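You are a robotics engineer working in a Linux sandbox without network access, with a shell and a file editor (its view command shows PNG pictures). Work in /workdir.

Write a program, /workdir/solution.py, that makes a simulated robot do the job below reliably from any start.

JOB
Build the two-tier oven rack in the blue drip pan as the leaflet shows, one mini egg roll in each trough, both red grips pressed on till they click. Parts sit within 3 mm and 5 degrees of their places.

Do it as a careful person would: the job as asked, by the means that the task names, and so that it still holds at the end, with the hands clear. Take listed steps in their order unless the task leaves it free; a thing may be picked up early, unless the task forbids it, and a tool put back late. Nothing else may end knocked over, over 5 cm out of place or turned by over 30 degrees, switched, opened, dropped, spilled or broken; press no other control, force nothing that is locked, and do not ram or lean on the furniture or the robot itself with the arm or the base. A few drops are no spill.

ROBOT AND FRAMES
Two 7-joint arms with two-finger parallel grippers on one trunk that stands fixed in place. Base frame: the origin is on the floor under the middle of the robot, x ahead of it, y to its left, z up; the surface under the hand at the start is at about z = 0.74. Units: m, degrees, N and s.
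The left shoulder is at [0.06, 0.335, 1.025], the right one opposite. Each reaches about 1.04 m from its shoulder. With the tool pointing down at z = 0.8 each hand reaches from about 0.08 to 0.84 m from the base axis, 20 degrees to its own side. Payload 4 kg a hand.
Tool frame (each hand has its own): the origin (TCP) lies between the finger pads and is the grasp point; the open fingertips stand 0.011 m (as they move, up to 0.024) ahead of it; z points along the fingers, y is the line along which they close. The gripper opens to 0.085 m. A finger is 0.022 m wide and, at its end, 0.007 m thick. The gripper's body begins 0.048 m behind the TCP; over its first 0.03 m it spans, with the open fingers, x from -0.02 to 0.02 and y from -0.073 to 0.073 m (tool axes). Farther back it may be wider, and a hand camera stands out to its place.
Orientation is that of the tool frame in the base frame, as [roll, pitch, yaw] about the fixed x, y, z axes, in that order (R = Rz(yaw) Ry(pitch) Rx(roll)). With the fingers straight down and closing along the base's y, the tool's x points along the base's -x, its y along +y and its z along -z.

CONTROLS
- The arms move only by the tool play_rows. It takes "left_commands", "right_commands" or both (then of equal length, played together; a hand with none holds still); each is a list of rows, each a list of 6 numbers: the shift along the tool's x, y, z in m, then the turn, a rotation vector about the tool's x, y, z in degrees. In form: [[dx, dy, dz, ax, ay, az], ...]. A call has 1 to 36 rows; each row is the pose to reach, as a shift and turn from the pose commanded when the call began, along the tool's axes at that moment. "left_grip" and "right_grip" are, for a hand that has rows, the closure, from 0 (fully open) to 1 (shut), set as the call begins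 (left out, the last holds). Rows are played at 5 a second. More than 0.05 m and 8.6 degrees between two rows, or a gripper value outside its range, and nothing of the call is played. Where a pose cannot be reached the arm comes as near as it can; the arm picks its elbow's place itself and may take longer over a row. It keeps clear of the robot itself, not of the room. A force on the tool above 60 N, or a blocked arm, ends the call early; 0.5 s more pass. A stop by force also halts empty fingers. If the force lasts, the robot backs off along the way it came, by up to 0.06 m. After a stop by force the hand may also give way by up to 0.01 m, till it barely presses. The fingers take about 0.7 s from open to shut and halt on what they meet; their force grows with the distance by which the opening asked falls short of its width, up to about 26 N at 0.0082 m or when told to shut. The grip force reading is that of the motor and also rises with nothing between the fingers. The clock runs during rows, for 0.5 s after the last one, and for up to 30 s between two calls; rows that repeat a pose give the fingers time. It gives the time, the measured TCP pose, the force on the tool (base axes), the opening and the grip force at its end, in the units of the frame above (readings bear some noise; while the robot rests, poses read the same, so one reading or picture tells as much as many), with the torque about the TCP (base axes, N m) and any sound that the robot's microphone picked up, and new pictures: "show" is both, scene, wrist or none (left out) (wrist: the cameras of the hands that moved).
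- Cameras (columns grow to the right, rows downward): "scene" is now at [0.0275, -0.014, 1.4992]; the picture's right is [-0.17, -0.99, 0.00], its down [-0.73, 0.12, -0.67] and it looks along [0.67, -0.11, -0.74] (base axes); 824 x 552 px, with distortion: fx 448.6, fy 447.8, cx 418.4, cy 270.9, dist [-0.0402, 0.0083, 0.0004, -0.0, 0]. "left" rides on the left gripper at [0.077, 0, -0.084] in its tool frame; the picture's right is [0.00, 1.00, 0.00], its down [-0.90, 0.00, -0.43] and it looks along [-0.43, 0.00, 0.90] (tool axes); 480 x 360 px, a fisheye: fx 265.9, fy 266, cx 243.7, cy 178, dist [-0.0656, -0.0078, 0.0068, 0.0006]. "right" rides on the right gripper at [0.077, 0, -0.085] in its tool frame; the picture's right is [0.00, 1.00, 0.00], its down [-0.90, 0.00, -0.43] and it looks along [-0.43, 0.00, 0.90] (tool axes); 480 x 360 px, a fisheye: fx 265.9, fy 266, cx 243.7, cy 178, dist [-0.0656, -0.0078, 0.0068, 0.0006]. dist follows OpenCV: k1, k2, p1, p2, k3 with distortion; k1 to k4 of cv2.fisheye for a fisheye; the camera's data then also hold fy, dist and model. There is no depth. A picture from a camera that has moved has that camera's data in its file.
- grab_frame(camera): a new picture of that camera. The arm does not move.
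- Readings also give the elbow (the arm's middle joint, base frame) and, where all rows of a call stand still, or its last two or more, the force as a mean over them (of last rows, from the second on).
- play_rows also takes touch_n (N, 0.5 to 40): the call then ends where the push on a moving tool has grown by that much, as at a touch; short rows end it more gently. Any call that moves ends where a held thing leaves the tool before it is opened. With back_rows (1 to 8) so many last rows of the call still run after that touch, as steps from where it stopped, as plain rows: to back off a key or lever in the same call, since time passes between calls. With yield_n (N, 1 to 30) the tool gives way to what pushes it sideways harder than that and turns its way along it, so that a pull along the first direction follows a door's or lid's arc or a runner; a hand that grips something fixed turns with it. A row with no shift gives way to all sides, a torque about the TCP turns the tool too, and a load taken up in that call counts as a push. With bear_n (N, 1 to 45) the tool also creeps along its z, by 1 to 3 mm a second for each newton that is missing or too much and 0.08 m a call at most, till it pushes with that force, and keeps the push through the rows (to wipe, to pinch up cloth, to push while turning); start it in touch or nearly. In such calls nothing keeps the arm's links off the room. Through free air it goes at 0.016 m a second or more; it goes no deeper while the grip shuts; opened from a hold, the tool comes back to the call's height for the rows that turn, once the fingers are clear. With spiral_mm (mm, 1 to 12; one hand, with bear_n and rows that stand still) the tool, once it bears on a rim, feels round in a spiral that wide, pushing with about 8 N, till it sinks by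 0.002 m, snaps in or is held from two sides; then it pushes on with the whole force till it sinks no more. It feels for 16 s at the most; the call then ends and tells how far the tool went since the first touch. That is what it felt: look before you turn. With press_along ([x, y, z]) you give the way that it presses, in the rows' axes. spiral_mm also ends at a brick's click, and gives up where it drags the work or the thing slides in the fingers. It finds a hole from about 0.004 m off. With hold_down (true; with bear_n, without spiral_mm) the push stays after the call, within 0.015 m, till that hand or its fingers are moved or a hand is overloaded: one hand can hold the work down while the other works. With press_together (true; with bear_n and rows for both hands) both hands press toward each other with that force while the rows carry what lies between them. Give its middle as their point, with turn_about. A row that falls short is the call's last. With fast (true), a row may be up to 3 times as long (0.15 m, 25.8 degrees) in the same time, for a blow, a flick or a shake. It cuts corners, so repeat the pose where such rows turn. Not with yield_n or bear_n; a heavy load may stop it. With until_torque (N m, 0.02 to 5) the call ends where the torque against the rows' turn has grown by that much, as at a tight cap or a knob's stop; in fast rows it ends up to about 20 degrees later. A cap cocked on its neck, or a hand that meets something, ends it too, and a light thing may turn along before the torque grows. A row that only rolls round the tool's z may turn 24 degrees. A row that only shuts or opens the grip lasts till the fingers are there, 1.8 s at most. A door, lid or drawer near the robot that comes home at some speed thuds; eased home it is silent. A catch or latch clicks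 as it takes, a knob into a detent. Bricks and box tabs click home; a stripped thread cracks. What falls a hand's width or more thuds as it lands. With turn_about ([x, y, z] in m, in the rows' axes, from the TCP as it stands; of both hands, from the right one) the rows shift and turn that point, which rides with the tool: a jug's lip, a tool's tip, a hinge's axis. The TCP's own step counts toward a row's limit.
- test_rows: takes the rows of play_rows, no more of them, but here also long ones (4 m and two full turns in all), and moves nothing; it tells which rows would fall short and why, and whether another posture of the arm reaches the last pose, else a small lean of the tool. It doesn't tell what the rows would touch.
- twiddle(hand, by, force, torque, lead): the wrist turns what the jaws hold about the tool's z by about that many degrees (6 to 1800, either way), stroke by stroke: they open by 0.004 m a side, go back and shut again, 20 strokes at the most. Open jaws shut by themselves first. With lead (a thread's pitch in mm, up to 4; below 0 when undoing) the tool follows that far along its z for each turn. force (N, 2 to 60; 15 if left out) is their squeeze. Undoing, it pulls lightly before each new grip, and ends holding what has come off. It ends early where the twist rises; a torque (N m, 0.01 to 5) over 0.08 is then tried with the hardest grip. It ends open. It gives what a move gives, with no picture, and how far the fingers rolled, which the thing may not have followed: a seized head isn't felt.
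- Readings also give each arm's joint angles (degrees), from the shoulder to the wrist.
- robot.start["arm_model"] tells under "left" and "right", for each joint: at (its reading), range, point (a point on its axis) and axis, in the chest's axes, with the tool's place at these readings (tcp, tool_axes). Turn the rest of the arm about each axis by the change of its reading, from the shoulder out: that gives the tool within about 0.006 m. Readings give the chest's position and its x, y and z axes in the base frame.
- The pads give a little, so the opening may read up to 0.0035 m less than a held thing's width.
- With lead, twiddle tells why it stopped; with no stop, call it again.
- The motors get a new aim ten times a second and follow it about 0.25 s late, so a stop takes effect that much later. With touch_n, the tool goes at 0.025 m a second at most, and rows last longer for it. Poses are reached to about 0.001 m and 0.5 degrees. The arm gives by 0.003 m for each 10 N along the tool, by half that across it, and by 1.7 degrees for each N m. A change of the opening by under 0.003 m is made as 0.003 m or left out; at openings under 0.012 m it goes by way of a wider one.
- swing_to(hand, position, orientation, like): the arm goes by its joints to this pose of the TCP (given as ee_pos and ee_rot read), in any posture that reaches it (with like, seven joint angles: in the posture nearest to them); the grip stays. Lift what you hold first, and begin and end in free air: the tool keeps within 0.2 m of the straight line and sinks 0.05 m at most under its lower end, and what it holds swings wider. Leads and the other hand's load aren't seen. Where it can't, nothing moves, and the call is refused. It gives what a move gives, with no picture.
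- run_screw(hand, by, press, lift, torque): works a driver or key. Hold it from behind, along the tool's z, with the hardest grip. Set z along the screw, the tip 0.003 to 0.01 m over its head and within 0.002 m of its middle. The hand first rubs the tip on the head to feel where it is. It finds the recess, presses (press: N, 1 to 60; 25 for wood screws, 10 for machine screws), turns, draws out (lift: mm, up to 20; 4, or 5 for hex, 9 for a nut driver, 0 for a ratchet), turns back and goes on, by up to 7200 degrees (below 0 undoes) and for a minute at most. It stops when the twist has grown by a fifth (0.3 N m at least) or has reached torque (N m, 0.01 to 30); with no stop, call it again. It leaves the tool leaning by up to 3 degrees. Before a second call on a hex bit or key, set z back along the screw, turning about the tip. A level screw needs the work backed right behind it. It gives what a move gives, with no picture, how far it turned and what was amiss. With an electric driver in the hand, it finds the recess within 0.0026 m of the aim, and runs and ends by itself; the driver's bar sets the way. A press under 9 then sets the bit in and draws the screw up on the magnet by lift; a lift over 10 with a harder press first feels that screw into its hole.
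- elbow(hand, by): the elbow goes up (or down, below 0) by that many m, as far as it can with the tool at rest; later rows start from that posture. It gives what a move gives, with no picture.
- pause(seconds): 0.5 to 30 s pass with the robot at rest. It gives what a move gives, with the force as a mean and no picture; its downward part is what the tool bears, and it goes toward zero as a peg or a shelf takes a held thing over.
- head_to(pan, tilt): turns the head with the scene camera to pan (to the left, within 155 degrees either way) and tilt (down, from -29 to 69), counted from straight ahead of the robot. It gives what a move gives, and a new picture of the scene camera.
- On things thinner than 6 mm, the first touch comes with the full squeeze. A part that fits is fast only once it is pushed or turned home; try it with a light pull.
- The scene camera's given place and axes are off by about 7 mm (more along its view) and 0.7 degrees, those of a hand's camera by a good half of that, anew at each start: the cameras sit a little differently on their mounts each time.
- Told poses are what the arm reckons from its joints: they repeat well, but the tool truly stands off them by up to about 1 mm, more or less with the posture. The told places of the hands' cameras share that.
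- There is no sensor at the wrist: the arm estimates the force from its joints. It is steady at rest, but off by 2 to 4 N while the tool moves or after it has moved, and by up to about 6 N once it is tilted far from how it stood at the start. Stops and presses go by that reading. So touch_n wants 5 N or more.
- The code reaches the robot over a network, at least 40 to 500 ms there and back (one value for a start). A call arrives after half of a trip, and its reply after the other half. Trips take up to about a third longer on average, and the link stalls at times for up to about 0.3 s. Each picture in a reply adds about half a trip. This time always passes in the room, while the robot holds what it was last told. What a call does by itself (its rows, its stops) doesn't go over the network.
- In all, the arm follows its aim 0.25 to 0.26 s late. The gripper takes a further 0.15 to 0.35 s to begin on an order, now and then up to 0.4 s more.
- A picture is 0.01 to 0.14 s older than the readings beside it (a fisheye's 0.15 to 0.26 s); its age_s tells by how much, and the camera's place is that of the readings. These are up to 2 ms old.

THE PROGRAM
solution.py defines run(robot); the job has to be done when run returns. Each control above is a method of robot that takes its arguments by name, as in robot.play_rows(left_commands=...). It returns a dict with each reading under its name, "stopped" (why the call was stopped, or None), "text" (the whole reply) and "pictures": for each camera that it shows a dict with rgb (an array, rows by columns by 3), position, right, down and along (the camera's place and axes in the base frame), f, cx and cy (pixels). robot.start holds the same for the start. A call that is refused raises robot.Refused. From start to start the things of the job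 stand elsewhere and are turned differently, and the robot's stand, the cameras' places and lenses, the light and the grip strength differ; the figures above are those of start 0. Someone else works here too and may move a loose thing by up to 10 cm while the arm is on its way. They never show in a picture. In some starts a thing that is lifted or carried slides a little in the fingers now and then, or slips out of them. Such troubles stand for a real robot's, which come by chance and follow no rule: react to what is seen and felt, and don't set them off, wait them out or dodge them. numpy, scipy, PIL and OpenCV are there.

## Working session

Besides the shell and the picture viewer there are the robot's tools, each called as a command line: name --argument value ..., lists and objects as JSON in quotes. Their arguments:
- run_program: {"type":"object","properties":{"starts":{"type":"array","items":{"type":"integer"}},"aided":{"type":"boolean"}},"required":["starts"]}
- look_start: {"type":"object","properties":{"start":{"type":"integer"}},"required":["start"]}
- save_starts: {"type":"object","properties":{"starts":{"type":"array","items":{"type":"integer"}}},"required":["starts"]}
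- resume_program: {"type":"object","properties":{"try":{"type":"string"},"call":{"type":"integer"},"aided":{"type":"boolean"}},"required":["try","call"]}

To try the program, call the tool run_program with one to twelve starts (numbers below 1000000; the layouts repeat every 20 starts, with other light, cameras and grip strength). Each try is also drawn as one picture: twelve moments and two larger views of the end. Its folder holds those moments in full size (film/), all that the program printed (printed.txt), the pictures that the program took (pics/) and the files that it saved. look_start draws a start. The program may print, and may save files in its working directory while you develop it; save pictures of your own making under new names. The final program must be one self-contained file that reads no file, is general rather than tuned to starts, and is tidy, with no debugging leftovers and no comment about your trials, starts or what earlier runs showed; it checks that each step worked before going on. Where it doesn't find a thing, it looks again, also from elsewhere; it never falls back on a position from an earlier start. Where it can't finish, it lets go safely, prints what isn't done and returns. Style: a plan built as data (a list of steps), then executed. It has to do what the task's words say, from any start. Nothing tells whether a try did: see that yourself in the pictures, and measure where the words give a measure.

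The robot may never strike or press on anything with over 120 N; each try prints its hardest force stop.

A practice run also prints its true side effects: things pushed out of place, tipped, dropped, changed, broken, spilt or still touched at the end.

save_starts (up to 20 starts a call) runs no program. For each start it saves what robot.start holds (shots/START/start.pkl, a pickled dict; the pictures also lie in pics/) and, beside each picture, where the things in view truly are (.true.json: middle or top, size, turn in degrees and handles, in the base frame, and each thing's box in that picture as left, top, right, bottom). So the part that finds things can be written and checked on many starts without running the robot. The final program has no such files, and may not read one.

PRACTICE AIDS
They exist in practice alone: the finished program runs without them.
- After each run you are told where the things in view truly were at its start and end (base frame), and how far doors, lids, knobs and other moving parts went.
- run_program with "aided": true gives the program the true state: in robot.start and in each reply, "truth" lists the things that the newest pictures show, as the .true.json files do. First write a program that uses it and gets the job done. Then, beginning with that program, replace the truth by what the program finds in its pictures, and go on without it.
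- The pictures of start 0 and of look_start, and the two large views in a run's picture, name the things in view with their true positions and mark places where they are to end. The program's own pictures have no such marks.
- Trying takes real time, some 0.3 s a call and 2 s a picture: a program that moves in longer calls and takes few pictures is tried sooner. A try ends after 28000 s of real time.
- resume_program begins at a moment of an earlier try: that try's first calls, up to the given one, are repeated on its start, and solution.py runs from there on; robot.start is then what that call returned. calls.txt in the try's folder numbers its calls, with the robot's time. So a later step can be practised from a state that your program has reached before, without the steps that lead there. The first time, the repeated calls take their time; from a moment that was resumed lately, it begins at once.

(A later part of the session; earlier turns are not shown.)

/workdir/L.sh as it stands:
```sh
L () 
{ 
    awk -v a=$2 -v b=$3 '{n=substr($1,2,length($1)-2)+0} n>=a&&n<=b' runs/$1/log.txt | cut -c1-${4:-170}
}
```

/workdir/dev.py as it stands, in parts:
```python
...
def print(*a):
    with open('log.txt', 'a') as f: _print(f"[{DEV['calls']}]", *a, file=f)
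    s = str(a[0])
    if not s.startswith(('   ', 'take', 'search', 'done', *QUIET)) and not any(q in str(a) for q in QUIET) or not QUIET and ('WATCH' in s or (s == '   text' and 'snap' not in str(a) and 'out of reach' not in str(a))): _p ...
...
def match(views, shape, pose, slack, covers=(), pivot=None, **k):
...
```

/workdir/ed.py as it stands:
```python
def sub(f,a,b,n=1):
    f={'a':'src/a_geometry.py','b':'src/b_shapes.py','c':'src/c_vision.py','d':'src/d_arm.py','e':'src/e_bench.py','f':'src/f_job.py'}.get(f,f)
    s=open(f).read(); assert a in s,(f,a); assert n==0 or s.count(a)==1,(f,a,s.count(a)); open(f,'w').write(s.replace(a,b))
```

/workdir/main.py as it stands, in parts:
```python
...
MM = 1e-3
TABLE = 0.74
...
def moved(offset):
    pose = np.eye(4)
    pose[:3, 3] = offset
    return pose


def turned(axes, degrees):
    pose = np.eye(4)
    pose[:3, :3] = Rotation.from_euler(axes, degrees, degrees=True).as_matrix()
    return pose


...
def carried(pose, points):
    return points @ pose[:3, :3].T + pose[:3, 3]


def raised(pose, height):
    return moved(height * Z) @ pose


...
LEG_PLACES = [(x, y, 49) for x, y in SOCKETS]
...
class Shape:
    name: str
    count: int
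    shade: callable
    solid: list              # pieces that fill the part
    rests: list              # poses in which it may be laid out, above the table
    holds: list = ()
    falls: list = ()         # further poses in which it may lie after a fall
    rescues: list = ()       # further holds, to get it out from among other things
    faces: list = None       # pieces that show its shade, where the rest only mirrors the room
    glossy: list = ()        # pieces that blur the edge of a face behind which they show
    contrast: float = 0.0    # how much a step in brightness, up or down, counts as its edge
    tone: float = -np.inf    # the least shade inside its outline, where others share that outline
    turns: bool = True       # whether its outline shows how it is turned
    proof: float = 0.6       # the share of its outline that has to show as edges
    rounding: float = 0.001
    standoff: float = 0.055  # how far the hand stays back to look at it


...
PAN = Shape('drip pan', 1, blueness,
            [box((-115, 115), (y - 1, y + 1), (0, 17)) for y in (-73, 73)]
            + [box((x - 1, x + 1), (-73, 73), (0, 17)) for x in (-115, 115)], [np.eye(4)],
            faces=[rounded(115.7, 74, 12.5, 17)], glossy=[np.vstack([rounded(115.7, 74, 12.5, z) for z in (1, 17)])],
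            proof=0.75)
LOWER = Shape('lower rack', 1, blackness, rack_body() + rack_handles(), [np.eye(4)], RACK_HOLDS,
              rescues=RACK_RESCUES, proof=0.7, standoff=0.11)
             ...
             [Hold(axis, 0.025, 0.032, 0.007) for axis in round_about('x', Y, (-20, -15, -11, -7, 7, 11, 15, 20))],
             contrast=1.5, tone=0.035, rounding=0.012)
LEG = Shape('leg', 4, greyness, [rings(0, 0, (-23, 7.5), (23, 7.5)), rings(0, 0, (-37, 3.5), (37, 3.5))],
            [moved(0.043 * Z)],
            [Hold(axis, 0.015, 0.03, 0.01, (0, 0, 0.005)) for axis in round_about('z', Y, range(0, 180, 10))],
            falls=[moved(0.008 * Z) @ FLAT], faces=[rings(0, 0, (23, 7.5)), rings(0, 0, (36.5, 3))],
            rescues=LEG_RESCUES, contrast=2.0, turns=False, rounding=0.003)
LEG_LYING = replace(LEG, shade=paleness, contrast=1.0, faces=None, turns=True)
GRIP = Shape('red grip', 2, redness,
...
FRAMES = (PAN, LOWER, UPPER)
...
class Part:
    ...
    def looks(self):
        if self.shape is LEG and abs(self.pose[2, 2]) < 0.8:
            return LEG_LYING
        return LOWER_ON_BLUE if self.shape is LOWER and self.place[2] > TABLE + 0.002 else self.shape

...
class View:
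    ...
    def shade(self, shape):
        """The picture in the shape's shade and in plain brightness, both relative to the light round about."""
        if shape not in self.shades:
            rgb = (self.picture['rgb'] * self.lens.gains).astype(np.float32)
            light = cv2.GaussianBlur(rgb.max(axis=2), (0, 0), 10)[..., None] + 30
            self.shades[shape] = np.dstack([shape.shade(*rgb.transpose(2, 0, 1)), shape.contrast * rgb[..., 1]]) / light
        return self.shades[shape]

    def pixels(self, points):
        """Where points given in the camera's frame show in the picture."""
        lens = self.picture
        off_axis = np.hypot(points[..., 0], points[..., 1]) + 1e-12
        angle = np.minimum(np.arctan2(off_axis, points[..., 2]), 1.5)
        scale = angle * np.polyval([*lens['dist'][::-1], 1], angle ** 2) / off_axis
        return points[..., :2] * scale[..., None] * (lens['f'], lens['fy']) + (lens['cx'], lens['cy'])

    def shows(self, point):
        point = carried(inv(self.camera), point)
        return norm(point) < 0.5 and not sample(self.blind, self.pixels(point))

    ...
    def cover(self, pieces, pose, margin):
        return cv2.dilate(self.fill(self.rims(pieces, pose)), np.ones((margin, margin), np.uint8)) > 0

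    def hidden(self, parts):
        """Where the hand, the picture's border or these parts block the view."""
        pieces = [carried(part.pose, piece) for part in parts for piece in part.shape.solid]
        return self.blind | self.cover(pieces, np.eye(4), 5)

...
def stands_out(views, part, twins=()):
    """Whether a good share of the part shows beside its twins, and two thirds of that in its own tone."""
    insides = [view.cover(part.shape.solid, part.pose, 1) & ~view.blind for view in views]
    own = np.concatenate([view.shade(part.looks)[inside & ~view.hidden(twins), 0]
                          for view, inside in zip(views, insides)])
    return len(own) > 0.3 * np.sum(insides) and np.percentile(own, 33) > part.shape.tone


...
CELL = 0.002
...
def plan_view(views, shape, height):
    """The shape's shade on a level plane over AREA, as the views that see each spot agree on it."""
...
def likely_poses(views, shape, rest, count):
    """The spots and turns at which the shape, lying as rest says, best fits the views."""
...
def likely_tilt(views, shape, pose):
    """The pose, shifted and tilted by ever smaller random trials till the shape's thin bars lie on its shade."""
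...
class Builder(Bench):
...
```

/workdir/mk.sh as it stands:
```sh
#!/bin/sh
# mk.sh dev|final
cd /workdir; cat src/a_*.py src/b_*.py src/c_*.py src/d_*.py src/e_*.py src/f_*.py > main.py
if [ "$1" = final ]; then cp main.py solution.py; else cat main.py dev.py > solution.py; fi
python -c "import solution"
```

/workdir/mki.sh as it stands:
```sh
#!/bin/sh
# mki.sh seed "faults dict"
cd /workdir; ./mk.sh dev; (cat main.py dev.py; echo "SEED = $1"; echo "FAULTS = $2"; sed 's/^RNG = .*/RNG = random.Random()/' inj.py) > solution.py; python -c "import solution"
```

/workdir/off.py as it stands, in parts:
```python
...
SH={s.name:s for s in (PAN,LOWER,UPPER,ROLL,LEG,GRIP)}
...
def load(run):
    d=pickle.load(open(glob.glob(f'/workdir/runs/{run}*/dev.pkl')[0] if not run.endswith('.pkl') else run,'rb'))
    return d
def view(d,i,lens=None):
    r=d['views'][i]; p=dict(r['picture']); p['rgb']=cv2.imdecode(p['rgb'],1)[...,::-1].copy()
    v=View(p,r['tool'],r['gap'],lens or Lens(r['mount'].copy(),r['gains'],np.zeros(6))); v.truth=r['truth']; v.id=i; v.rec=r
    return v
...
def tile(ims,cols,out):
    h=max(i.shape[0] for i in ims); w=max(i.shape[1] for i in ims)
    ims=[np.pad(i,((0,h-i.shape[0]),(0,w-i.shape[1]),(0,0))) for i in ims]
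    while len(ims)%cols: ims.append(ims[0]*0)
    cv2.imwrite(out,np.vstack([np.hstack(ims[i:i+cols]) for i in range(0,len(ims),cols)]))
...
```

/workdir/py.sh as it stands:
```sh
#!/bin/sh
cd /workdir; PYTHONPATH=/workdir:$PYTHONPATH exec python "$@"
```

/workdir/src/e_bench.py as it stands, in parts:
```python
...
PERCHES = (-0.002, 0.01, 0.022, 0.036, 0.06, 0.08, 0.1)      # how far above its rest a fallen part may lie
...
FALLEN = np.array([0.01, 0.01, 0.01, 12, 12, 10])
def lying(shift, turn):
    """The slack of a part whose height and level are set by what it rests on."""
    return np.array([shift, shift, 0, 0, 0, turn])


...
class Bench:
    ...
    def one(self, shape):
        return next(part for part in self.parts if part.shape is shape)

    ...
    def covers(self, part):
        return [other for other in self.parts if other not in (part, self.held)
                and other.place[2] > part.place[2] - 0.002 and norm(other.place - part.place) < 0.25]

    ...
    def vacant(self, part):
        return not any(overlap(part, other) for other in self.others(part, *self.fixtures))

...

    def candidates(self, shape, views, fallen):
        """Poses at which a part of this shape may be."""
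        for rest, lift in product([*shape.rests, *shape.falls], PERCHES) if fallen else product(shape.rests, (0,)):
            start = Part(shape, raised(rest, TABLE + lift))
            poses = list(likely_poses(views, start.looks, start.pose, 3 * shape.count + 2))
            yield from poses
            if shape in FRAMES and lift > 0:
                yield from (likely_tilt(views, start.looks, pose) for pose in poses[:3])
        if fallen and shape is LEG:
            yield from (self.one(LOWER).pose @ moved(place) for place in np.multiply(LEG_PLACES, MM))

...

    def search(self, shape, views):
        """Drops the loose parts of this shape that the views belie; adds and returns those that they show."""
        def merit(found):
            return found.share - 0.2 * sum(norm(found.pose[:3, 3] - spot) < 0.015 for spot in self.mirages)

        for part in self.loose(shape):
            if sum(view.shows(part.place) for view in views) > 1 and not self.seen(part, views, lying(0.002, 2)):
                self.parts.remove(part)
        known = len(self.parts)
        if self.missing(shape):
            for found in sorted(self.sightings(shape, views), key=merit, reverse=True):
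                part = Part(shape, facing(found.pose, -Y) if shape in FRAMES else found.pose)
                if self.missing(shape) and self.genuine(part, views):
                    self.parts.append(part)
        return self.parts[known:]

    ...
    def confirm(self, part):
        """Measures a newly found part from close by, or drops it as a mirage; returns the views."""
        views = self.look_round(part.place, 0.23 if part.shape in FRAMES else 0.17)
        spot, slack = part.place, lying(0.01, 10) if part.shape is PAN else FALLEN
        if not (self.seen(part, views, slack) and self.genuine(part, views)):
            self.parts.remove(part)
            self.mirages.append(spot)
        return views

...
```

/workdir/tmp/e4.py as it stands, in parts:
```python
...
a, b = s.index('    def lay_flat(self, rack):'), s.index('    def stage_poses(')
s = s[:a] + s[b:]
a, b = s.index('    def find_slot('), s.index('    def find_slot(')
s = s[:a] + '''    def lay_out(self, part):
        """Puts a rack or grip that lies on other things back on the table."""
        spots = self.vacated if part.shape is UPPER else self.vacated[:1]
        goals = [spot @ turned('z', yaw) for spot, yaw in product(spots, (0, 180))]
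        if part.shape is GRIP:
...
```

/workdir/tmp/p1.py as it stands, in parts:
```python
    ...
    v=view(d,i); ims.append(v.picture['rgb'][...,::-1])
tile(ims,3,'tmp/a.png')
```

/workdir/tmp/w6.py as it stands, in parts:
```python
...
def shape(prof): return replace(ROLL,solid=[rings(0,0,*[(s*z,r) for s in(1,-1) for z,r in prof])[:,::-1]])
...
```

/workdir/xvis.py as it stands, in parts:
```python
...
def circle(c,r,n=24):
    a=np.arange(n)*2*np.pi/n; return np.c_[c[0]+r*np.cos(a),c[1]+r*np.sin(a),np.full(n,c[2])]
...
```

run_program --starts '[62,65,66,67]' --aided true

```text
start 62: the program ran to its end; ended at 905 s after 373 calls; force stops 0; side effects: none; picture: runs/054_start62/film.png
truly, at the start (base frame, m): blue drip pan middle [0.465, -0.221, 0.749], turned -90.0 degrees; black lower rack middle [0.295, -0.505, 0.763], turned -88.0 degrees; silver upper rack middle [0.483, -0.518, 0.762], turned 74.0 degrees; rack leg middle [0.335, -0.176, 0.783], turned -128.0 degrees; rack leg middle [0.311, -0.208, 0.783], turned -128.0 degrees; rack leg middle [0.286, -0.24, 0.783], turned -128.0 degrees; rack leg middle [0.262, -0.271, 0.783], turned -128.0 degrees; mini egg roll middle [0.344, 0.155, 0.757], turned 17.0 degrees; mini egg roll middle [0.359, 0.106, 0.757], turned 17.0 degrees; mini egg roll middle [0.374, 0.056, 0.757], turned 17.0 degrees; mini egg roll middle [0.389, 0.006, 0.757], turned 17.0 degrees; mini egg roll middle [0.459, 0.19, 0.757], turned 17.0 degrees; mini egg roll middle [0.474, 0.14, 0.757], turned 17.0 degrees; mini egg roll middle [0.489, 0.09, 0.757], turned 17.0 degrees; mini egg roll middle [0.504, 0.041, 0.757], turned 17.0 degrees; red grip middle [0.22, 0.092, 0.748], turned -91.0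 degrees
truly, at the end (base frame, m): blue drip pan middle [0.465, -0.221, 0.749], turned -90.0 degrees; black lower rack middle [0.466, -0.222, 0.767], turned -90.0 degrees; silver upper rack middle [0.483, -0.518, 0.762], turned 74.0 degrees; rack leg middle [0.408, -0.323, 0.793], turned 147.0 degrees; rack leg middle [0.523, -0.122, 0.793], turned -166.0 degrees; rack leg middle [0.524, -0.321, 0.793], turned -120.0 degrees; rack leg middle [0.407, -0.123, 0.793], turned 103.0 degrees; mini egg roll middle [0.467, -0.288, 0.769], turned 0.0 degrees; mini egg roll middle [0.465, -0.245, 0.769], turned 0.0 degrees; mini egg roll middle [0.465, -0.201, 0.769], turned 0.0 degrees; mini egg roll middle [0.465, -0.157, 0.769], turned 0.0 degrees; mini egg roll middle [0.459, 0.19, 0.757], turned 17.0 degrees; mini egg roll middle [0.474, 0.14, 0.757], turned 17.0 degrees; mini egg roll middle [0.489, 0.09, 0.757], turned 17.0 degrees; mini egg roll middle [0.504, 0.041, 0.757], turned 17.0 degrees; red grip middle [0.22, 0.092, 0.748], turned -91.0 degrees
[133] INJECT drop leg 0.53 [ 331.11 -325.17  855.34] from base [-134.72 -104.64  111.34]
[178] INJECT drop leg 0.18 [ 308.64 -209.15  883.39] from base [-157.4    11.03  139.39]
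[223] INJECT drop leg 0.22 [ 333.01 -177.88  838.82] from base [-131.82   42.83   94.82]
[252] leg into the socket at -100, -58 mm: the fingers did not close on the leg
[287] leg into the socket at 100, -58 mm: the leg is not where it was
[323] leg into the socket at 100, -58 mm: the leg is not where it was
[372] VERDICT ok lower rack 1.4/1.4/0 egg roll 1.4/2.2/0 leg 1.4/2.2/0
[372] cpu 102 views 126

start 65: the program ran to its end; ended at 953 s after 373 calls; force stops 0; side effects: none; picture: runs/054_start65/film.png
truly, at the start (base frame, m): blue drip pan middle [0.653, -0.139, 0.749], turned -86.0 degrees; black lower rack middle [0.446, -0.402, 0.763], turned -95.0 degrees; silver upper rack middle [0.626, -0.39, 0.762], turned -93.0 degrees; rack leg middle [0.522, -0.019, 0.783], turned -119.0 degrees; rack leg middle [0.502, -0.054, 0.783], turned -119.0 degrees; rack leg middle [0.483, -0.089, 0.783], turned -119.0 degrees; rack leg middle [0.463, -0.124, 0.783], turned -119.0 degrees; mini egg roll middle [0.504, 0.233, 0.757], turned 8.0 degrees; mini egg roll middle [0.511, 0.182, 0.757], turned 8.0 degrees; mini egg roll middle [0.518, 0.13, 0.757], turned 8.0 degrees; mini egg roll middle [0.525, 0.079, 0.757], turned 8.0 degrees; mini egg roll middle [0.623, 0.249, 0.757], turned 8.0 degrees; mini egg roll middle [0.63, 0.198, 0.757], turned 8.0 degrees; mini egg roll middle [0.637, 0.146, 0.757], turned 8.0 degrees; mini egg roll middle [0.644, 0.095, 0.757], turned 8.0 degrees; red grip middle [0.365, -0.006, 0.748], turned -172.0 degrees
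truly, at the end (base frame, m): blue drip pan middle [0.653, -0.139, 0.749], turned -86.0 degrees; black lower rack middle [0.654, -0.14, 0.767], turned -86.0 degrees; silver upper rack middle [0.626, -0.391, 0.762], turned -93.0 degrees; rack leg middle [0.589, -0.044, 0.793], turned 126.0 degrees; rack leg middle [0.704, -0.036, 0.793], turned -116.0 degrees; rack leg middle [0.719, -0.236, 0.793], turned -116.0 degrees; rack leg middle [0.603, -0.244, 0.793], turned 105.0 degrees; mini egg roll middle [0.659, -0.206, 0.769], turned 4.0 degrees; mini egg roll middle [0.655, -0.162, 0.769], turned 4.0 degrees; mini egg roll middle [0.653, -0.118, 0.769], turned 4.0 degrees; mini egg roll middle [0.649, -0.074, 0.769], turned 4.0 degrees; mini egg roll middle [0.623, 0.249, 0.757], turned 8.0 degrees; mini egg roll middle [0.63, 0.198, 0.757], turned 8.0 degrees; mini egg roll middle [0.637, 0.146, 0.757], turned 8.0 degrees; mini egg roll middle [0.644, 0.095, 0.757], turned 8.0 degrees; red grip middle [0.365, -0.006, 0.748], turned -172.0 degrees
[136] INJECT drop leg 0.63 [ 563.42 -230.34  853.83] from base [-90.12 -90.49 109.83]
[195] INJECT drop leg 0.45 [ 513.58 -238.54  860.81] from base [-139.98  -98.49  116.81]
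[287] INJECT drop leg 0.75 [589.31 -42.46 837.8 ] from base [-64.05  98.21  93.8 ]
[372] VERDICT ok lower rack 1.4/1.4/0 egg roll 0.5/1.8/0 leg 0.9/1.7/0
[372] cpu 157 views 126

start 66: the program ran to its end; ended at 4600 s after 1293 calls; force stops 0; side effects: none; picture: runs/054_start66/film.png
truly, at the start (base frame, m): blue drip pan middle [0.687, -0.332, 0.749], turned 87.0 degrees; black lower rack middle [0.516, -0.549, 0.763], turned -85.0 degrees; silver upper rack middle [0.8, -0.602, 0.762], turned 16.0 degrees; rack leg middle [0.477, -0.197, 0.783], turned -78.0 degrees; rack leg middle [0.486, -0.236, 0.783], turned -78.0 degrees; rack leg middle [0.495, -0.275, 0.783], turned -78.0 degrees; rack leg middle [0.503, -0.314, 0.783], turned -78.0 degrees; mini egg roll middle [0.593, 0.094, 0.757], turned -22.0 degrees; mini egg roll middle [0.574, 0.046, 0.757], turned -22.0 degrees; mini egg roll middle [0.555, -0.002, 0.757], turned -22.0 degrees; mini egg roll middle [0.536, -0.051, 0.757], turned -22.0 degrees; mini egg roll middle [0.705, 0.05, 0.757], turned -22.0 degrees; mini egg roll middle [0.685, 0.002, 0.757], turned -22.0 degrees; mini egg roll middle [0.666, -0.046, 0.757], turned -22.0 degrees; mini egg roll middle [0.647, -0.095, 0.757], turned -22.0 degrees; red grip middle [0.537, -0.391, 0.748], turned -47.0 degrees
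truly, at the end (base frame, m): blue drip pan middle [0.687, -0.332, 0.749], turned 87.0 degrees; black lower rack middle [0.688, -0.332, 0.767], turned -93.0 degrees; silver upper rack middle [0.8, -0.602, 0.762], turned 16.0 degrees; rack leg middle [0.502, -0.088, 0.747], turned -97.0 degrees; rack leg middle [0.634, -0.231, 0.793], turned -62.0 degrees; rack leg middle [0.741, -0.435, 0.793], turned -80.0 degrees; rack leg middle [0.75, -0.235, 0.793], turned -80.0 degrees; mini egg roll middle [0.593, 0.095, 0.757], turned -22.0 degrees; mini egg roll middle [0.684, -0.399, 0.769], turned -3.0 degrees; mini egg roll middle [0.69, -0.311, 0.769], turned -3.0 degrees; mini egg roll middle [0.69, -0.267, 0.769], turned -3.0 degrees; mini egg roll middle [0.705, 0.05, 0.757], turned -22.0 degrees; mini egg roll middle [0.685, 0.002, 0.757], turned -22.0 degrees; mini egg roll middle [0.666, -0.046, 0.757], turned -22.0 degrees; mini egg roll middle [0.687, -0.355, 0.769], turned -3.0 degrees; red grip middle [0.537, -0.391, 0.748], turned -47.0 degrees
[135] INJECT drop leg 0.77 [ 667.86 -436.6   853.46] from base [ -19.38 -103.27  109.46]
[180] INJECT drop leg 0.27 [ 518.29 -203.31  853.57] from base [-169.35  129.68  109.57]
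[224] leg into the socket at -100, -58 mm: the fingers did not close on the leg
[230] leg into the socket at -100, -58 mm: the leg is not where it was
[321] leg into the socket at -100, -58 mm: the fingers did not close on the leg
[407] leg into the socket at -100, -58 mm: the fingers did not close on the leg
[517] INJECT drop leg 0.40 [ 565.7  -439.96  834.96] from base [-121.57 -107.2    90.96]
[661] leg into the socket at 100, -58 mm: the leg cannot be reached
[661] leg into the socket at 100, -58 mm: the leg cannot be reached
[684] leg into the socket at 100, -58 mm: the leg has moved
[788] leg into the socket at 100, -58 mm: found no leg
[874] leg into the socket at 100, -58 mm: found no leg
[947] leg into the socket at 100, -58 mm: found no leg
[1030] leg into the socket at 100, -58 mm: found no leg
[1079] leg into the socket at 100, -58 mm: found no leg
[1126] leg into the socket at 100, -58 mm: the leg cannot be reached
[1126] leg into the socket at 100, -58 mm: the leg cannot be reached
[1208] leg into the socket at 100, -58 mm: found no leg
[1291] leg into the socket at 100, -58 mm: found no leg
[1292] not done: leg into the socket at 100, -58 mm; check the lower tier
[1292] VERDICT CHECK lower rack 1.0/1.0/0 egg roll 1.7/2.1/0 leg 116.3/117.3/0
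[1292] cpu 1431 views 523

start 67: the program ran to its end; ended at 993 s after 407 calls; force stops 0; side effects: none; picture: runs/054_start67/film.png
truly, at the start (base frame, m): blue drip pan middle [0.601, -0.116, 0.749], turned -91.0 degrees; black lower rack middle [0.454, -0.416, 0.763], turned 100.0 degrees; silver upper rack middle [0.646, -0.366, 0.762], turned -96.0 degrees; rack leg middle [0.417, -0.069, 0.783], turned -75.0 degrees; rack leg middle [0.427, -0.108, 0.783], turned -75.0 degrees; rack leg middle [0.438, -0.146, 0.783], turned -75.0 degrees; rack leg middle [0.449, -0.185, 0.783], turned -75.0 degrees; mini egg roll middle [0.497, 0.267, 0.757], turned -7.0 degrees; mini egg roll middle [0.491, 0.215, 0.757], turned -7.0 degrees; mini egg roll middle [0.485, 0.163, 0.757], turned -7.0 degrees; mini egg roll middle [0.479, 0.112, 0.757], turned -7.0 degrees; mini egg roll middle [0.617, 0.253, 0.757], turned -7.0 degrees; mini egg roll middle [0.611, 0.201, 0.757], turned -7.0 degrees; mini egg roll middle [0.604, 0.149, 0.757], turned -7.0 degrees; mini egg roll middle [0.598, 0.098, 0.757], turned -7.0 degrees; red grip middle [0.428, 0.005, 0.748], turned -159.0 degrees
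truly, at the end (base frame, m): blue drip pan middle [0.601, -0.116, 0.749], turned -91.0 degrees; black lower rack middle [0.601, -0.116, 0.767], turned 90.0 degrees; silver upper rack middle [0.647, -0.366, 0.762], turned -96.0 degrees; rack leg middle [0.659, -0.016, 0.793], turned -70.0 degrees; rack leg middle [0.544, -0.217, 0.793], turned -84.0 degrees; rack leg middle [0.659, -0.215, 0.793], turned -70.0 degrees; rack leg middle [0.544, -0.016, 0.793], turned -72.0 degrees; mini egg roll middle [0.497, 0.267, 0.757], turned -7.0 degrees; mini egg roll middle [0.602, -0.181, 0.769], turned -180.0 degrees; mini egg roll middle [0.601, -0.094, 0.769], turned 0.0 degrees; mini egg roll middle [0.601, -0.05, 0.769], turned 0.0 degrees; mini egg roll middle [0.617, 0.253, 0.757], turned -7.0 degrees; mini egg roll middle [0.611, 0.201, 0.757], turned -7.0 degrees; mini egg roll middle [0.604, 0.149, 0.757], turned -7.0 degrees; mini egg roll middle [0.601, -0.138, 0.769], turned 0.0 degrees; red grip middle [0.428, 0.005, 0.748], turned -159.0 degrees
[151] INJECT drop leg 0.60 [ 547.62 -218.46  853.52] from base [ -53.19 -101.68  109.52]
[197] INJECT drop leg 0.33 [ 472.26 -107.4   853.39] from base [-128.5     7.99  109.39]
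[256] INJECT drop leg 0.09 [ 480.44 -409.43  835.94] from base [-119.95 -293.88   91.94]
[291] leg into the socket at -100, -58 mm: the leg has moved
[325] leg into the socket at -100, -58 mm: the leg is not where it was
[406] VERDICT CHECK lower rack 0.0/0.0/1 egg roll 1.4/2.4/1 leg 1.4/3.4/0
[406] cpu 113 views 134
```

```bash
cd /workdir && source L.sh; L 054_start66 180 700 125 | grep "take\|search" | awk '{$1=$1};1' | head -50; ./py.sh - <<'E'
from off import *
d=load('054_start66')
P=np.array([.502,-.088,.747]); ims=[]
for i in d['views']:
    if 690<i<790:
        v=view(d,i)
        if v.shows(P):
            c=v.pixels(carried(inv(v.camera),P)).astype(int); im=v.picture['rgb'][...,::-1]; im=np.pad(im,((60,60),(60,60),(0,0)))[c[1]:c[1]+120,c[0]:c[0]+120]; im=cv2.resize(im,None,fx=2.5,fy=2.5); cv2.putText(im,str(i),(5,25),0,.8,(0,255,255),2); ims.append(im)
tile(ims[:10],5,'tmp/a.png')
E
```

```text
[189] search leg 3 missing 0 (128.0 -167.1 -10.0|0.0 t0) (0.9 -1.6 4.7|0.0 t106) cpu 49
[198] take leg cost 0.2 [ 0.5 -0.32 0.8 7.66 -6.43 -130. ] -> [ 0.75 -0.24 0.81 7.34 -6.79 -132.79
[212] take leg cost 1.1 [ 0.67 -0.47 0.78 1.88 -7.28 -116.99] -> [ 0.56 -0.55 0.77 -16.92 9.77 -120.
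[224] take leg cost 34.2 [ 0.86 -0.6 0.8 -0.76 -39.99 -1.08] -> [ 0.63 -0.22 0.81 -31.95 -24.07 -53. ]
[238] search leg 1 missing 1 (-2.6 0.4 4.7|0.0 t105) cpu 69
[250] search leg 2 missing 0 (-1.9 -1.3 4.7|0.0 t105) (-23.0 5.6 36.1|0.0 t0) cpu 83
[258] search leg 2 missing 0 (-0.7 -1.1 4.7|0.0 t105) (73.2 99.3 -1.0|0.0 t0) cpu 103
[266] search leg 2 missing 0 (-0.9 -1.1 4.7|0.0 t105) (129.8 -168.3 -12.2|0.0 t0) cpu 121
[289] search leg 2 missing 0 (-1.6 -1.7 4.7|0.0 t105) (45.3 -207.3 80.0|0.0 t105) cpu 142
[297] search leg 2 missing 0 (-0.5 -1.8 4.7|0.0 t105) (70.3 -37.9 -5.6|0.0 t0) cpu 160
[305] search leg 2 missing 0 (-0.8 -1.5 4.7|0.0 t105) (-37.9 10.5 57.4|0.0 t0) cpu 180
[313] take leg cost 1.1 [ 0.67 -0.48 0.78 6. 1.02 -115.26] -> [ 0.56 -0.55 0.77 -12.13 18.1 -118.28
[330] search leg 2 missing 0 (100.6 -199.4 -13.7|0.0 t0) cpu 192
[346] search leg 1 missing 1 (0.6 -2.1 3.0|0.0 t105) cpu 214
[360] search leg 2 missing 0 (1.3 -1.1 3.0|0.0 t105) (88.0 -71.2 8.1|0.0 t0) cpu 227
[368] search leg 2 missing 0 (1.6 -1.4 3.0|0.0 t105) (-56.9 17.4 68.1|0.0 t0) cpu 246
[377] search leg 2 missing 0 (0.9 -1.1 3.0|0.0 t105) (-305.4 -252.9 116.8|0.0 t105) cpu 263
[396] search leg 1 missing 1 (0.0 -1.2 3.0|0.0 t105) cpu 284
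[396] take leg cost 1.4 [ 0.67 -0.48 0.78 5.1 -1.14 -119.51] -> [ 0.55 -0.54 0.77 -22.07 1.66 -121.75
[420] search leg 2 missing 0 (-0.3 2.3 8.0|0.0 t90) (-23.7 6.1 36.6|0.0 t0) cpu 299
[428] search leg 2 missing 0 (-2.1 1.0 8.0|0.0 t90) (135.7 -166.9 -21.2|0.0 t0) cpu 317
[441] search leg 2 missing 0 (-2.5 0.7 8.0|0.0 t90) (-23.7 6.1 36.6|0.0 t0) cpu 337
[462] search leg 2 missing 0 (-2.4 0.0 8.0|0.0 t90) (44.7 -204.5 85.2|0.0 t90) cpu 358
[470] search leg 2 missing 0 (-2.9 -0.6 8.0|0.0 t90) (-93.6 -168.2 119.9|0.0 t90) cpu 376
[479] search leg 2 missing 0 (-1.6 -0.0 8.0|0.0 t90) (-318.8 -260.6 118.6|0.0 t90) cpu 394
[488] take leg cost 2.0 [ 0.66 -0.5 0.77 18.24 1.24 -121.92] -> [ 0.55 -0.57 0.77 -8.92 5.15 -120.
[505] take leg cost 3.5 [ 0.54 -0.58 0.77 38.97 -22.5 -120. ] -> [ 0.63 -0.21 0.82 -44.66 -5.48 -83. ]
[526] search leg 2 missing 0 (116.7 -159.4 46.5|0.0 t90) cpu 410
[544] search leg 1 missing 1 cpu 434
[556] search leg 2 missing 0 (-221.8 -263.7 119.2|0.0 t90) cpu 447
[565] search leg 2 missing 0 (157.7 -109.5 -50.8|0.0 t0) cpu 464
[583] search leg 2 missing 0 (97.2 7.9 81.6|0.0 t0) cpu 488
[605] search leg 2 missing 0 (-221.8 -263.7 119.2|0.0 t90) cpu 510
[614] search leg 2 missing 0 (-34.3 -217.8 -11.9|0.0 t0) cpu 529
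[624] search leg 2 missing 0 (69.3 103.6 7.7|0.0 t0) cpu 550
[633] take leg cost 0.0 [ 0.56 -0.47 0.76 0.06 0.13 -113.95] -> [ 0.55 -0.55 0.77 0.06 -0.04 -120.
[647] take leg cost 3.5 [ 0.54 -0.58 0.77 38.97 -22.5 -120. ] -> [ 0.63 -0.21 0.82 -44.66 -5.48 -83. ]
[661] take leg cost 50.7 [ 0.81 -0.16 0.83 46.98 -17.1 -110. ] -> [ 0.52 -0.58 0.77 40.79 -44.68 -19.27]
[661] take leg cost 50.7 [ 0.81 -0.16 0.83 46.98 -17.1 -110. ] -> [ 0.52 -0.58 0.77 40.79 -44.68 -19.27]
[669] search leg 1 missing 0 (-9.4 -88.8 -27.7|0.0 t0) cpu 566
[677] take leg cost 3.8 [ 0.62 -0.33 0.79 24.7 -17.14 -268.42] -> [ 0.55 -0.56 0.77 25.58 -0. -270.
[693] search leg 1 missing 0 (49.7 -90.9 14.1|0.0 t0) cpu 580
```

View /workdir/tmp/a.png

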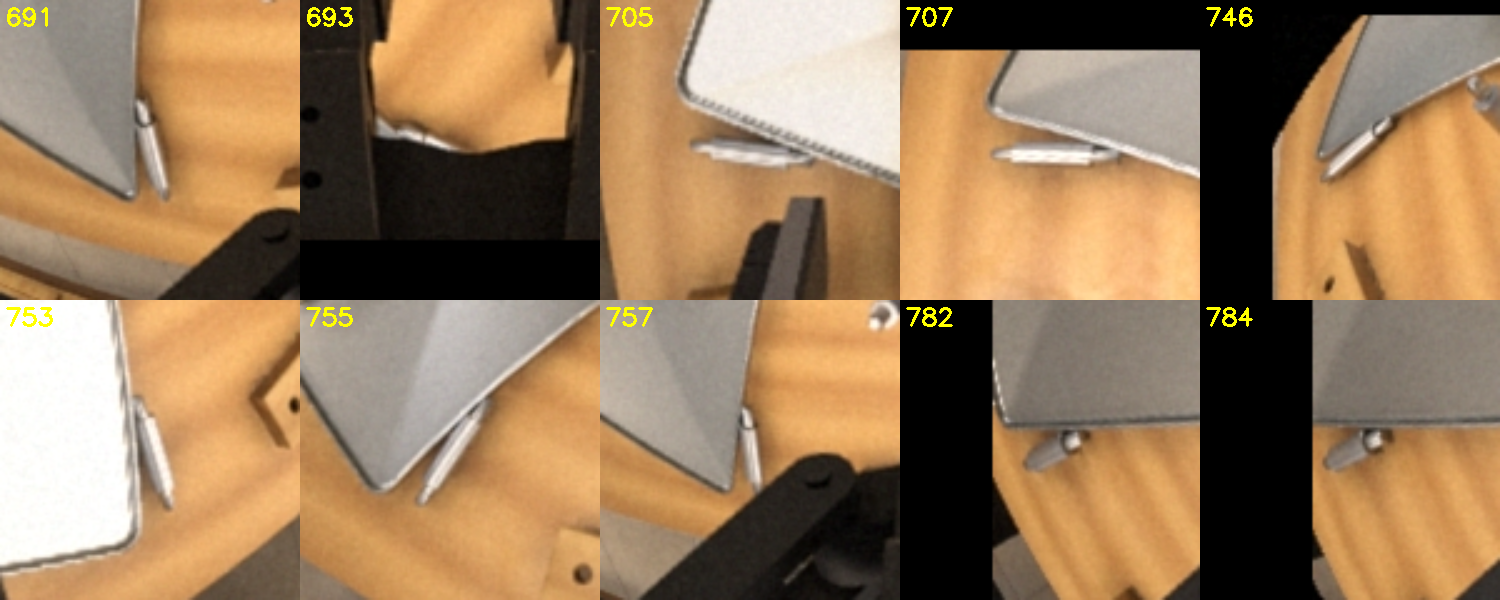

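```bash
cd /workdir && cat > tmp/e3.py <<'E'
from ed import sub
import re
s=open('src/e_bench.py').read()
a=s.index("    def candidates("); b=s.index("    def search(")
s=s[:a]+'''    def candidates(self, shape, views):
        """Poses at which a part of this shape may be, and how far each may be off."""
        fallen = not self.as_laid_out and shape is not PAN
        if shape is LEG or not fallen:
            for rest in shape.rests:
                for pose in likely_poses(views, shape, raised(rest, TABLE), 3 * shape.count + 2):
                    yield pose, lying(0.01, 10)
        if shape is LEG and fallen:
            for place in np.multiply(LEG_PLACES, MM):
                yield self.one(LOWER).pose @ moved(place), lying(0.003, 0)
        for rest, lift in product(shape.falls or shape.rests, PERCHES if fallen else ()):
            start = Part(shape, raised(rest, TABLE + lift))
            poses = [pose for pose in likely_poses(views, start.looks, start.pose, 3 * shape.count + 2)
                     if lift < 0.03 or norm((pose - self.one(PAN).pose)[:2, 3]) < 0.15]
            if shape in FRAMES and lift > 0:
                poses += [likely_tilt(views, start.looks, pose) for pose in poses[:3]]
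            yield from product(poses, [FALLEN])

    def sightings(self, shape, views):
        """Every match of the shape that several views bear out."""
        for pose, slack in self.candidates(shape, views):
            part = Part(shape, pose)
            if self.vacant(part):
                found = match(views, part.looks, pose, slack, [other for other in self.covers(part) if other.base])
                if found.share > 0.75 and found.witnesses > 1:
                    yield found

'''+s[b:]
open('src/e_bench.py','w').write(s)
sub('e', "spot, slack = part.place, lying(0.01, 10) if part.shape is PAN else FALLEN", "spot, slack = part.place, lying(0.01, 10) if part.looks in (PAN, LEG) else FALLEN")
sub('b', "# further poses in which it may lie after a fall", "# poses in which it lies after a fall, where they are other ones")
E
./py.sh tmp/e3.py && ./mk.sh dev && cat > tmp/t3.py <<'E'
from off import *
d=load('054_start66')
def bench(d,i):
    b=Builder.__new__(Builder); b.held=None; b.misses=Counter(); b.as_laid_out=False; b.mirages=[]; b.fixtures=[]
    b.parts=[Part(SH[n],p) for n,p,base,h in d['views'][i]['parts'] if base or n!='leg']
    pan=b.one(PAN)
    for p,(n,_,base,h) in zip(b.parts,[r for r in d['views'][i]['parts'] if r[2] or r[0]!='leg']):
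        if base: pose=p.pose; p.base=pan; p.pose=pose
    return b
sets={tuple(c['views']) for c in d['cases'] if c['shape']=='leg' and 690<c['views'][0]<790 and len(c['views'])>3}
P=np.array([.502,-.088,.747])
for ids in sorted(sets):
    vs=[view(d,i) for i in ids]; b=bench(d,ids[-1]); t=time.time()
    C=[p for p,_ in b.candidates(LEG,vs)]; near=[p for p in C if norm(p[:2,3]-P[:2])<.03]
    S=list(b.sightings(LEG,vs))
    print(ids[0],len(ids),sum(v.shows(P) for v in vs),'cands',len(C),'near',[np.round((p[:3,3]-P)*1e3) for p in near],'sight',[(np.round((s.pose[:3,3]-P)*1e3),round(s.share,2)) for s in S],'%.0fs'%(time.time()-t))
    if sum(v.shows(P) for v in vs)>1:
        m=match(vs,LEG_LYING,moved([*P[:2],TABLE])@turned('z',-7)@LEG.falls[0],FALLEN); m2=match(vs,LEG_LYING,moved([*P[:2],TABLE])@turned('z',-97)@LEG.falls[0],FALLEN); print('    from truth',round(m.share,2),round(m2.share,2))
E
./py.sh tmp/t3.py | cut -c1-420
```

```text
696 4 0 cands 95 near [] sight [(array([ 117., -278.,    7.]), np.float64(0.87)), (array([ 118., -274.,    8.]), np.float64(0.76))] 8s
705 6 2 cands 71 near [] sight [(array([ 420., -541.,   -4.]), np.float64(0.82))] 9s
    from truth 0.9 0.24
705 10 2 cands 68 near [] sight [] 11s
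    from truth 0.9 0.24
705 10 2 cands 71 near [] sight [] 12s
    from truth 0.9 0.24
705 11 5 cands 61 near [] sight [] 13s
    from truth 0.9 0.26
705 10 2 cands 78 near [] sight [] 12s
    from truth 0.9 0.24
705 10 2 cands 70 near [] sight [] 13s
    from truth 0.89 0.31
719 4 0 cands 60 near [] sight [] 8s
733 4 0 cands 61 near [] sight [(array([ 261., -422.,   36.]), np.float64(0.79)), (array([ 231., -357.,   -4.]), np.float64(0.82)), (array([ 234., -364.,    2.]), np.float64(0.79))] 9s
744 4 1 cands 75 near [array([ -4., -16.,  36.])] sight [] 9s
764 4 0 cands 64 near [] sight [(array([ 189., -358.,   -3.]), np.float64(0.83)), (array([ 151., -361.,    2.]), np.float64(0.81)), (array([ 115., -304.,    4.]), np.float64(0.77)), (array([ 185., -371.,    9.]), np.float64(0.78)), (array([ 156., -372.,   12.]), np.float64(0.83)), (array([ 184., -380.,   19.]), np.float64(0.8)), (array([ 159., -378.,   18.]), np.float64(0.78)), (array([ 124., -327.,   25.]), np.float
773 4 0 cands 87 near [] sight [(array([ 116., -324.,   10.]), np.float64(0.75))] 9s
782 4 2 cands 86 near [array([-12.,   2.,  -1.]), array([ 8., -2., 11.]), array([-22.,   2.,  11.]), array([24., -6., 23.]), array([-6.,  0., 23.])] sight [(array([-10.,   3.,  -5.]), np.float64(0.91)), (array([ 242., -340.,   -0.]), np.float64(0.78)), (array([ 6., -1.,  6.]), np.float64(0.93)), (array([21., -4., 17.]), np.float64(0.88))] 9s
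    from truth 0.91 0.16
```

```bash
cd /workdir && cat > tmp/t4.py <<'E'
from off import *
d=load('054_start66')
sets=sorted({tuple(c['views']) for c in d['cases'] if c['shape']=='leg' and c['views'][0]==705 and len(c['views']) in(6,11)})
P=np.array([.502,-.088,.747]); ims=[]
for ids in sets:
    vs=[view(d,i) for i in ids]
    C=list(likely_poses(vs,LEG_LYING,raised(LEG.falls[0],TABLE),80))
    print([k for k,p in enumerate(C) if norm(p[:2,3]-P[:2])<.02])
    plan=plan_view(vs,LEG_LYING,.748); im=cv2.cvtColor(np.uint8((plan+.8)*300).clip(0,255),cv2.COLOR_GRAY2BGR)
    for k,p in enumerate(C[:40]): cv2.circle(im,(int((p[1,3]+.8)/CELL),int((p[0,3]-.12)/CELL)),4,(0,0,255) if k<14 else (0,200,0),1)
    ims.append(cv2.resize(im,None,fx=1.4,fy=1.4))
tile(ims,2,'tmp/a.png')
E
./py.sh tmp/t4.py
```

```text
[51]
[38]
```

View /workdir/tmp/a.png

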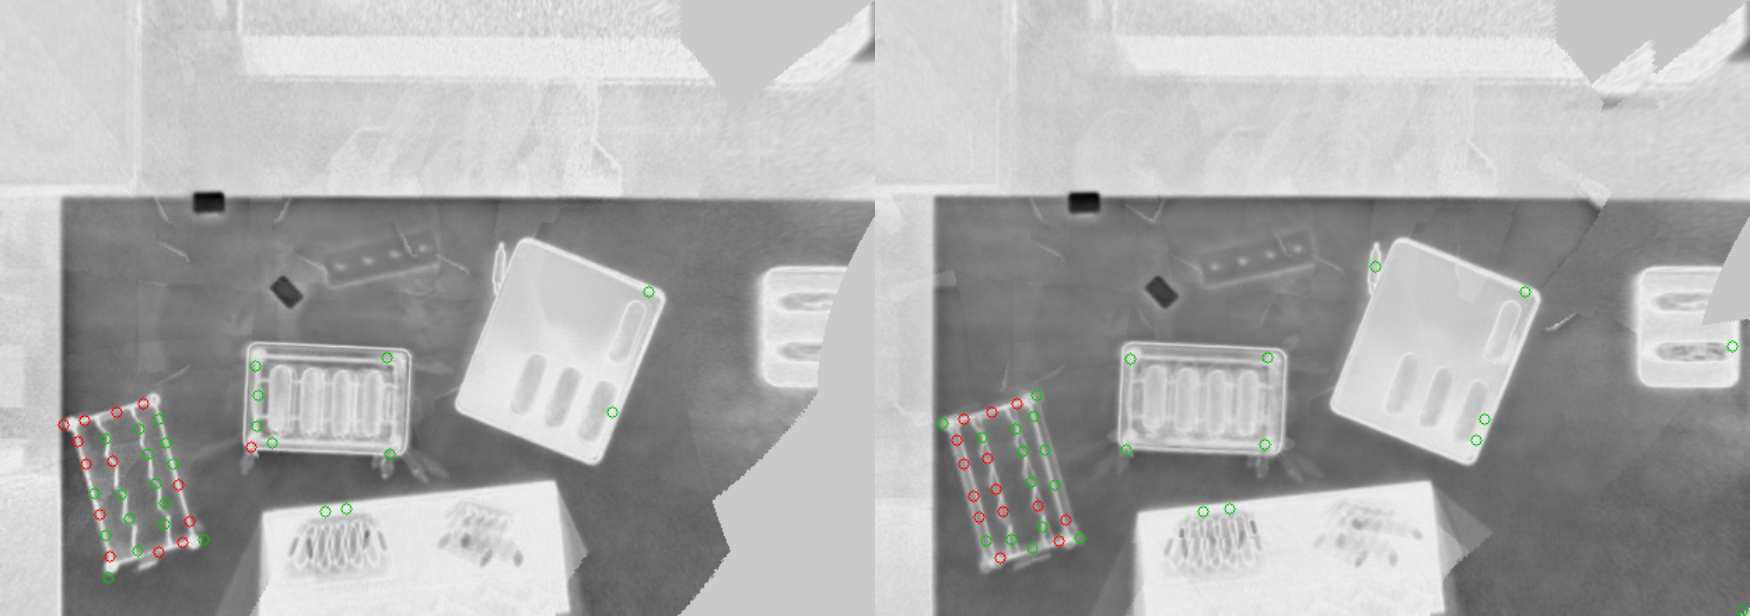

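```bash
cd /workdir && cat > tmp/e4.py <<'E'
from ed import sub
sub('e', """        fallen = not self.as_laid_out and shape is not PAN
        if shape is LEG or not fallen:
            for rest in shape.rests:
                for pose in likely_poses(views, shape, raised(rest, TABLE), 3 * shape.count + 2):
""", """        fallen, count = not self.as_laid_out and shape is not PAN, 3 * shape.count + 2
        if shape is LEG or not fallen:
            for rest in shape.rests:
                for pose in likely_poses(views, shape, raised(rest, TABLE), count):
""")
sub('e', """            poses = [pose for pose in likely_poses(views, start.looks, start.pose, 3 * shape.count + 2)
                     if lift < 0.03""", """            rivals = 50 * (shape is LEG and lift < 0)        # every bright bar looks much like a lying leg
            poses = [pose for pose in likely_poses(views, start.looks, start.pose, count + rivals)
                     if lift < 0.03""")
E
./py.sh tmp/e4.py && ./mk.sh dev && ./py.sh tmp/t3.py | sed 's/np.float64//g; s/array//g' | grep -v "from truth" | cut -c1-260
```

```text
696 4 0 cands 145 near [] sight [(([ 117., -278.,    7.]), (0.87)), (([ 109., -257.,   -3.]), (0.8)), (([ 118., -274.,    8.]), (0.76))] 13s
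705 6 2 cands 121 near [([-2.,  0., -1.])] sight [(([ 420., -541.,   -4.]), (0.82)), (([201., 162.,  10.]), (0.78)), (([ 251., -323.,    2.]), (0.77)), (([227., 152.,  10.]), (0.76)), (([ 341., -194.,   -2.]), (0.78)), (([0., 0., 0.]), (0.89)), (([ 118., -321.
705 10 2 cands 118 near [([-2.,  0., -1.])] sight [(([ 253., -328.,   -4.]), (0.77)), (([201., 162.,  10.]), (0.78)), (([227., 152.,  10.]), (0.76)), (([ 341., -194.,   -2.]), (0.78)), (([0., 0., 0.]), (0.89)), (([ 118., -321.,  -10.]), (0.75)), (([ 252., -239
705 10 2 cands 121 near [([-2.,  0., -1.])] sight [(([201., 162.,  10.]), (0.78)), (([227., 152.,  10.]), (0.76)), (([0., 0., 0.]), (0.89)), (([ 118., -321.,  -10.]), (0.75))] 20s
705 11 5 cands 111 near [([-18.,   4.,  -1.])] sight [] 20s
705 10 2 cands 128 near [([-2.,  0., -1.])] sight [(([201., 162.,  10.]), (0.78)), (([227., 152.,  10.]), (0.76)), (([ 252., -308.,    0.]), (0.79)), (([0., 0., 0.]), (0.89))] 20s
705 10 2 cands 120 near [([-2.,  0., -1.])] sight [(([201., 162.,  10.]), (0.78)), (([227., 152.,  10.]), (0.76)), (([ 342., -199.,   -2.]), (0.76)), (([0., 0., 0.]), (0.89))] 19s
719 4 0 cands 110 near [] sight [] 11s
733 4 0 cands 111 near [] sight [(([ 261., -422.,   36.]), (0.79)), (([ 231., -357.,   -4.]), (0.82)), (([ 234., -364.,    2.]), (0.79))] 11s
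744 4 1 cands 125 near [([ -4., -16.,  36.])] sight [(([ 119., -206.,    5.]), (0.82)), (([ 118., -252.,    9.]), (0.81)), (([ 254., -175.,   15.]), (0.85)), (([ 121., -177.,    6.]), (0.86))] 11s
764 4 0 cands 114 near [] sight [(([ 189., -358.,   -3.]), (0.83)), (([ 151., -361.,    2.]), (0.81)), (([ 115., -304.,    4.]), (0.77)), (([ 116., -270.,    1.]), (0.86)), (([ 185., -371.,    9.]), (0.78)), (([ 156., -372.,   12.]), (0.83)), (([ 184., -380., 
773 4 0 cands 137 near [] sight [(([ 117., -283.,    7.]), (0.93)), (([ 117., -259.,    4.]), (0.77)), (([ 143., -344.,    4.]), (0.81)), (([ 173., -313.,    3.]), (0.83)), (([ 116., -324.,   10.]), (0.75))] 12s
782 4 2 cands 136 near [([-12.,   2.,  -1.]), ([18., -2., -1.]), ([ 8., -2., 11.]), ([-22.,   2.,  11.]), ([24., -6., 23.]), ([-6.,  0., 23.])] sight [(([-10.,   3.,  -5.]), (0.91)), (([ 242., -340.,   -0.]), (0.78)), (([ 239., -366.,   -4.]), (0.85)), (([11.,
```

```bash
cd /workdir && cat > tmp/t5.py <<'E'
from off import *
R={0:[],1:[]}
for f in sorted(glob.glob('runs/05[34]*/dev.pkl')):
    d=pickle.load(open(f,'rb')); cache={}
    for c in d['cases']:
        pose,share,w=c['out']
        if c['shape']=='leg' and len(c['views'])==4 and abs(pose[2,2])<.8 and share>.75 and w>1:
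            T=[t for i in c['views'] for t in d['views'][i]['truth'] if t['name']=='rack leg']
            dist=min([norm(pose[:3,3]-t['centre']) for t in T]+[1])
            if .006<dist<.04: continue
            if len(cache)>12: cache={}
            vs=[cache.setdefault(i,None) or cache.__setitem__(i,view(d,i)) or cache[i] for i in c['views']]
            ins=[v.cover(LEG.solid,pose,1)&~v.blind for v in vs]
            px=np.vstack([(v.picture['rgb']*v.lens.gains)[m] for v,m in zip(vs,ins)]); sh=np.vstack([v.shade(LEG_LYING)[m] for v,m in zip(vs,ins)])
            r,g,b=px.T
            R[int(dist<.006)].append((share,np.percentile(sh[:,0],33),np.percentile(sh[:,1],33),np.median(sh[:,1]),np.median((b-r)/(r+g+b+30)),np.median(g),pose[2,3]))
for k in(1,0):
    a=np.array(R[k]); print('real' if k else 'mirage',len(a)); print(np.round(np.percentile(a,[0,5,25,50,75,95,100],axis=0),3))
pickle.dump(R,open('tmp/R.pkl','wb'))
E
./py.sh tmp/t5.py
```

```text
real 123
[[  0.75  -0.19   0.53   0.59  -0.03  92.11   0.74]
 [  0.77  -0.17   0.54   0.62  -0.02 107.49   0.75]
 [  0.83  -0.16   0.58   0.67  -0.01 124.88   0.75]
 [  0.89  -0.14   0.61   0.7    0.01 133.31   0.75]
 [  0.93  -0.13   0.67   0.77   0.02 148.     0.75]
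 [  0.95  -0.12   0.71   0.84   0.03 171.79   0.77]
 [  0.97  -0.1    0.73   0.85   0.03 182.42   0.78]]
mirage 158
[[  0.75  -0.4    0.14   0.27  -0.21  36.39   0.74]
 [  0.76  -0.37   0.16   0.29  -0.16  42.85   0.74]
 [  0.78  -0.35   0.26   0.35   0.01  55.37   0.75]
 [  0.81  -0.32   0.35   0.41   0.05  58.97   0.76]
 [  0.85  -0.1    0.38   0.43   0.07  65.32   0.77]
 [  0.89  -0.07   0.6    0.94   0.13 178.64   0.83]
 [  1.    -0.04   0.89   1.09   0.17 215.93   0.85]]
```

```bash
cd /workdir && cat > tmp/e5.py <<'E'
from ed import sub
sub('b', "    tone: float = -np.inf    # the least shade inside its outline, where others share that outline", "    tone: tuple = (-9, -9)   # the least shade and brightness inside its outline, where others share that outline")
sub('b', "tone=0.035,", "tone=(0.035, 0),")
sub('b', "contrast=1.0, faces=None, turns=True)", "contrast=1.0, tone=(-0.25, 0.47), faces=None, turns=True)")
sub('c', """    own = np.concatenate([view.shade(part.looks)[inside & ~view.hidden(twins), 0]
                          for view, inside in zip(views, insides)])
    return len(own) > 0.3 * np.sum(insides) and np.percentile(own, 33) > part.shape.tone
""", """    own = np.vstack([view.shade(part.looks)[inside & ~view.hidden(twins)] for view, inside in zip(views, insides)])
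    return len(own) > 0.3 * np.sum(insides) and (np.percentile(own, 33, axis=0) > part.looks.tone).all()
""")
E
./py.sh tmp/e5.py && ./py.sh - <<'E'
import pickle,numpy as np
R=pickle.load(open('tmp/R.pkl','rb')); a=np.array(R[0]); m=(a[:,1]>-.25)&(a[:,2]>.47); print(m.sum(),np.round(a[m][:,[0,6]],2).tolist())
E
./mki.sh 1 "{**{('leg',k):(.05,.95) for k in (1,3,5)}, 'stop':12}"
```

```text
15 [[0.77, 0.77], [0.78, 0.78], [0.81, 0.75], [0.79, 0.75], [0.76, 0.8], [0.76, 0.83], [0.77, 0.85], [0.81, 0.82], [0.83, 0.81], [0.75, 0.77], [0.9, 0.83], [0.79, 0.84], [0.77, 0.78], [0.77, 0.77], [0.78, 0.78]]
```

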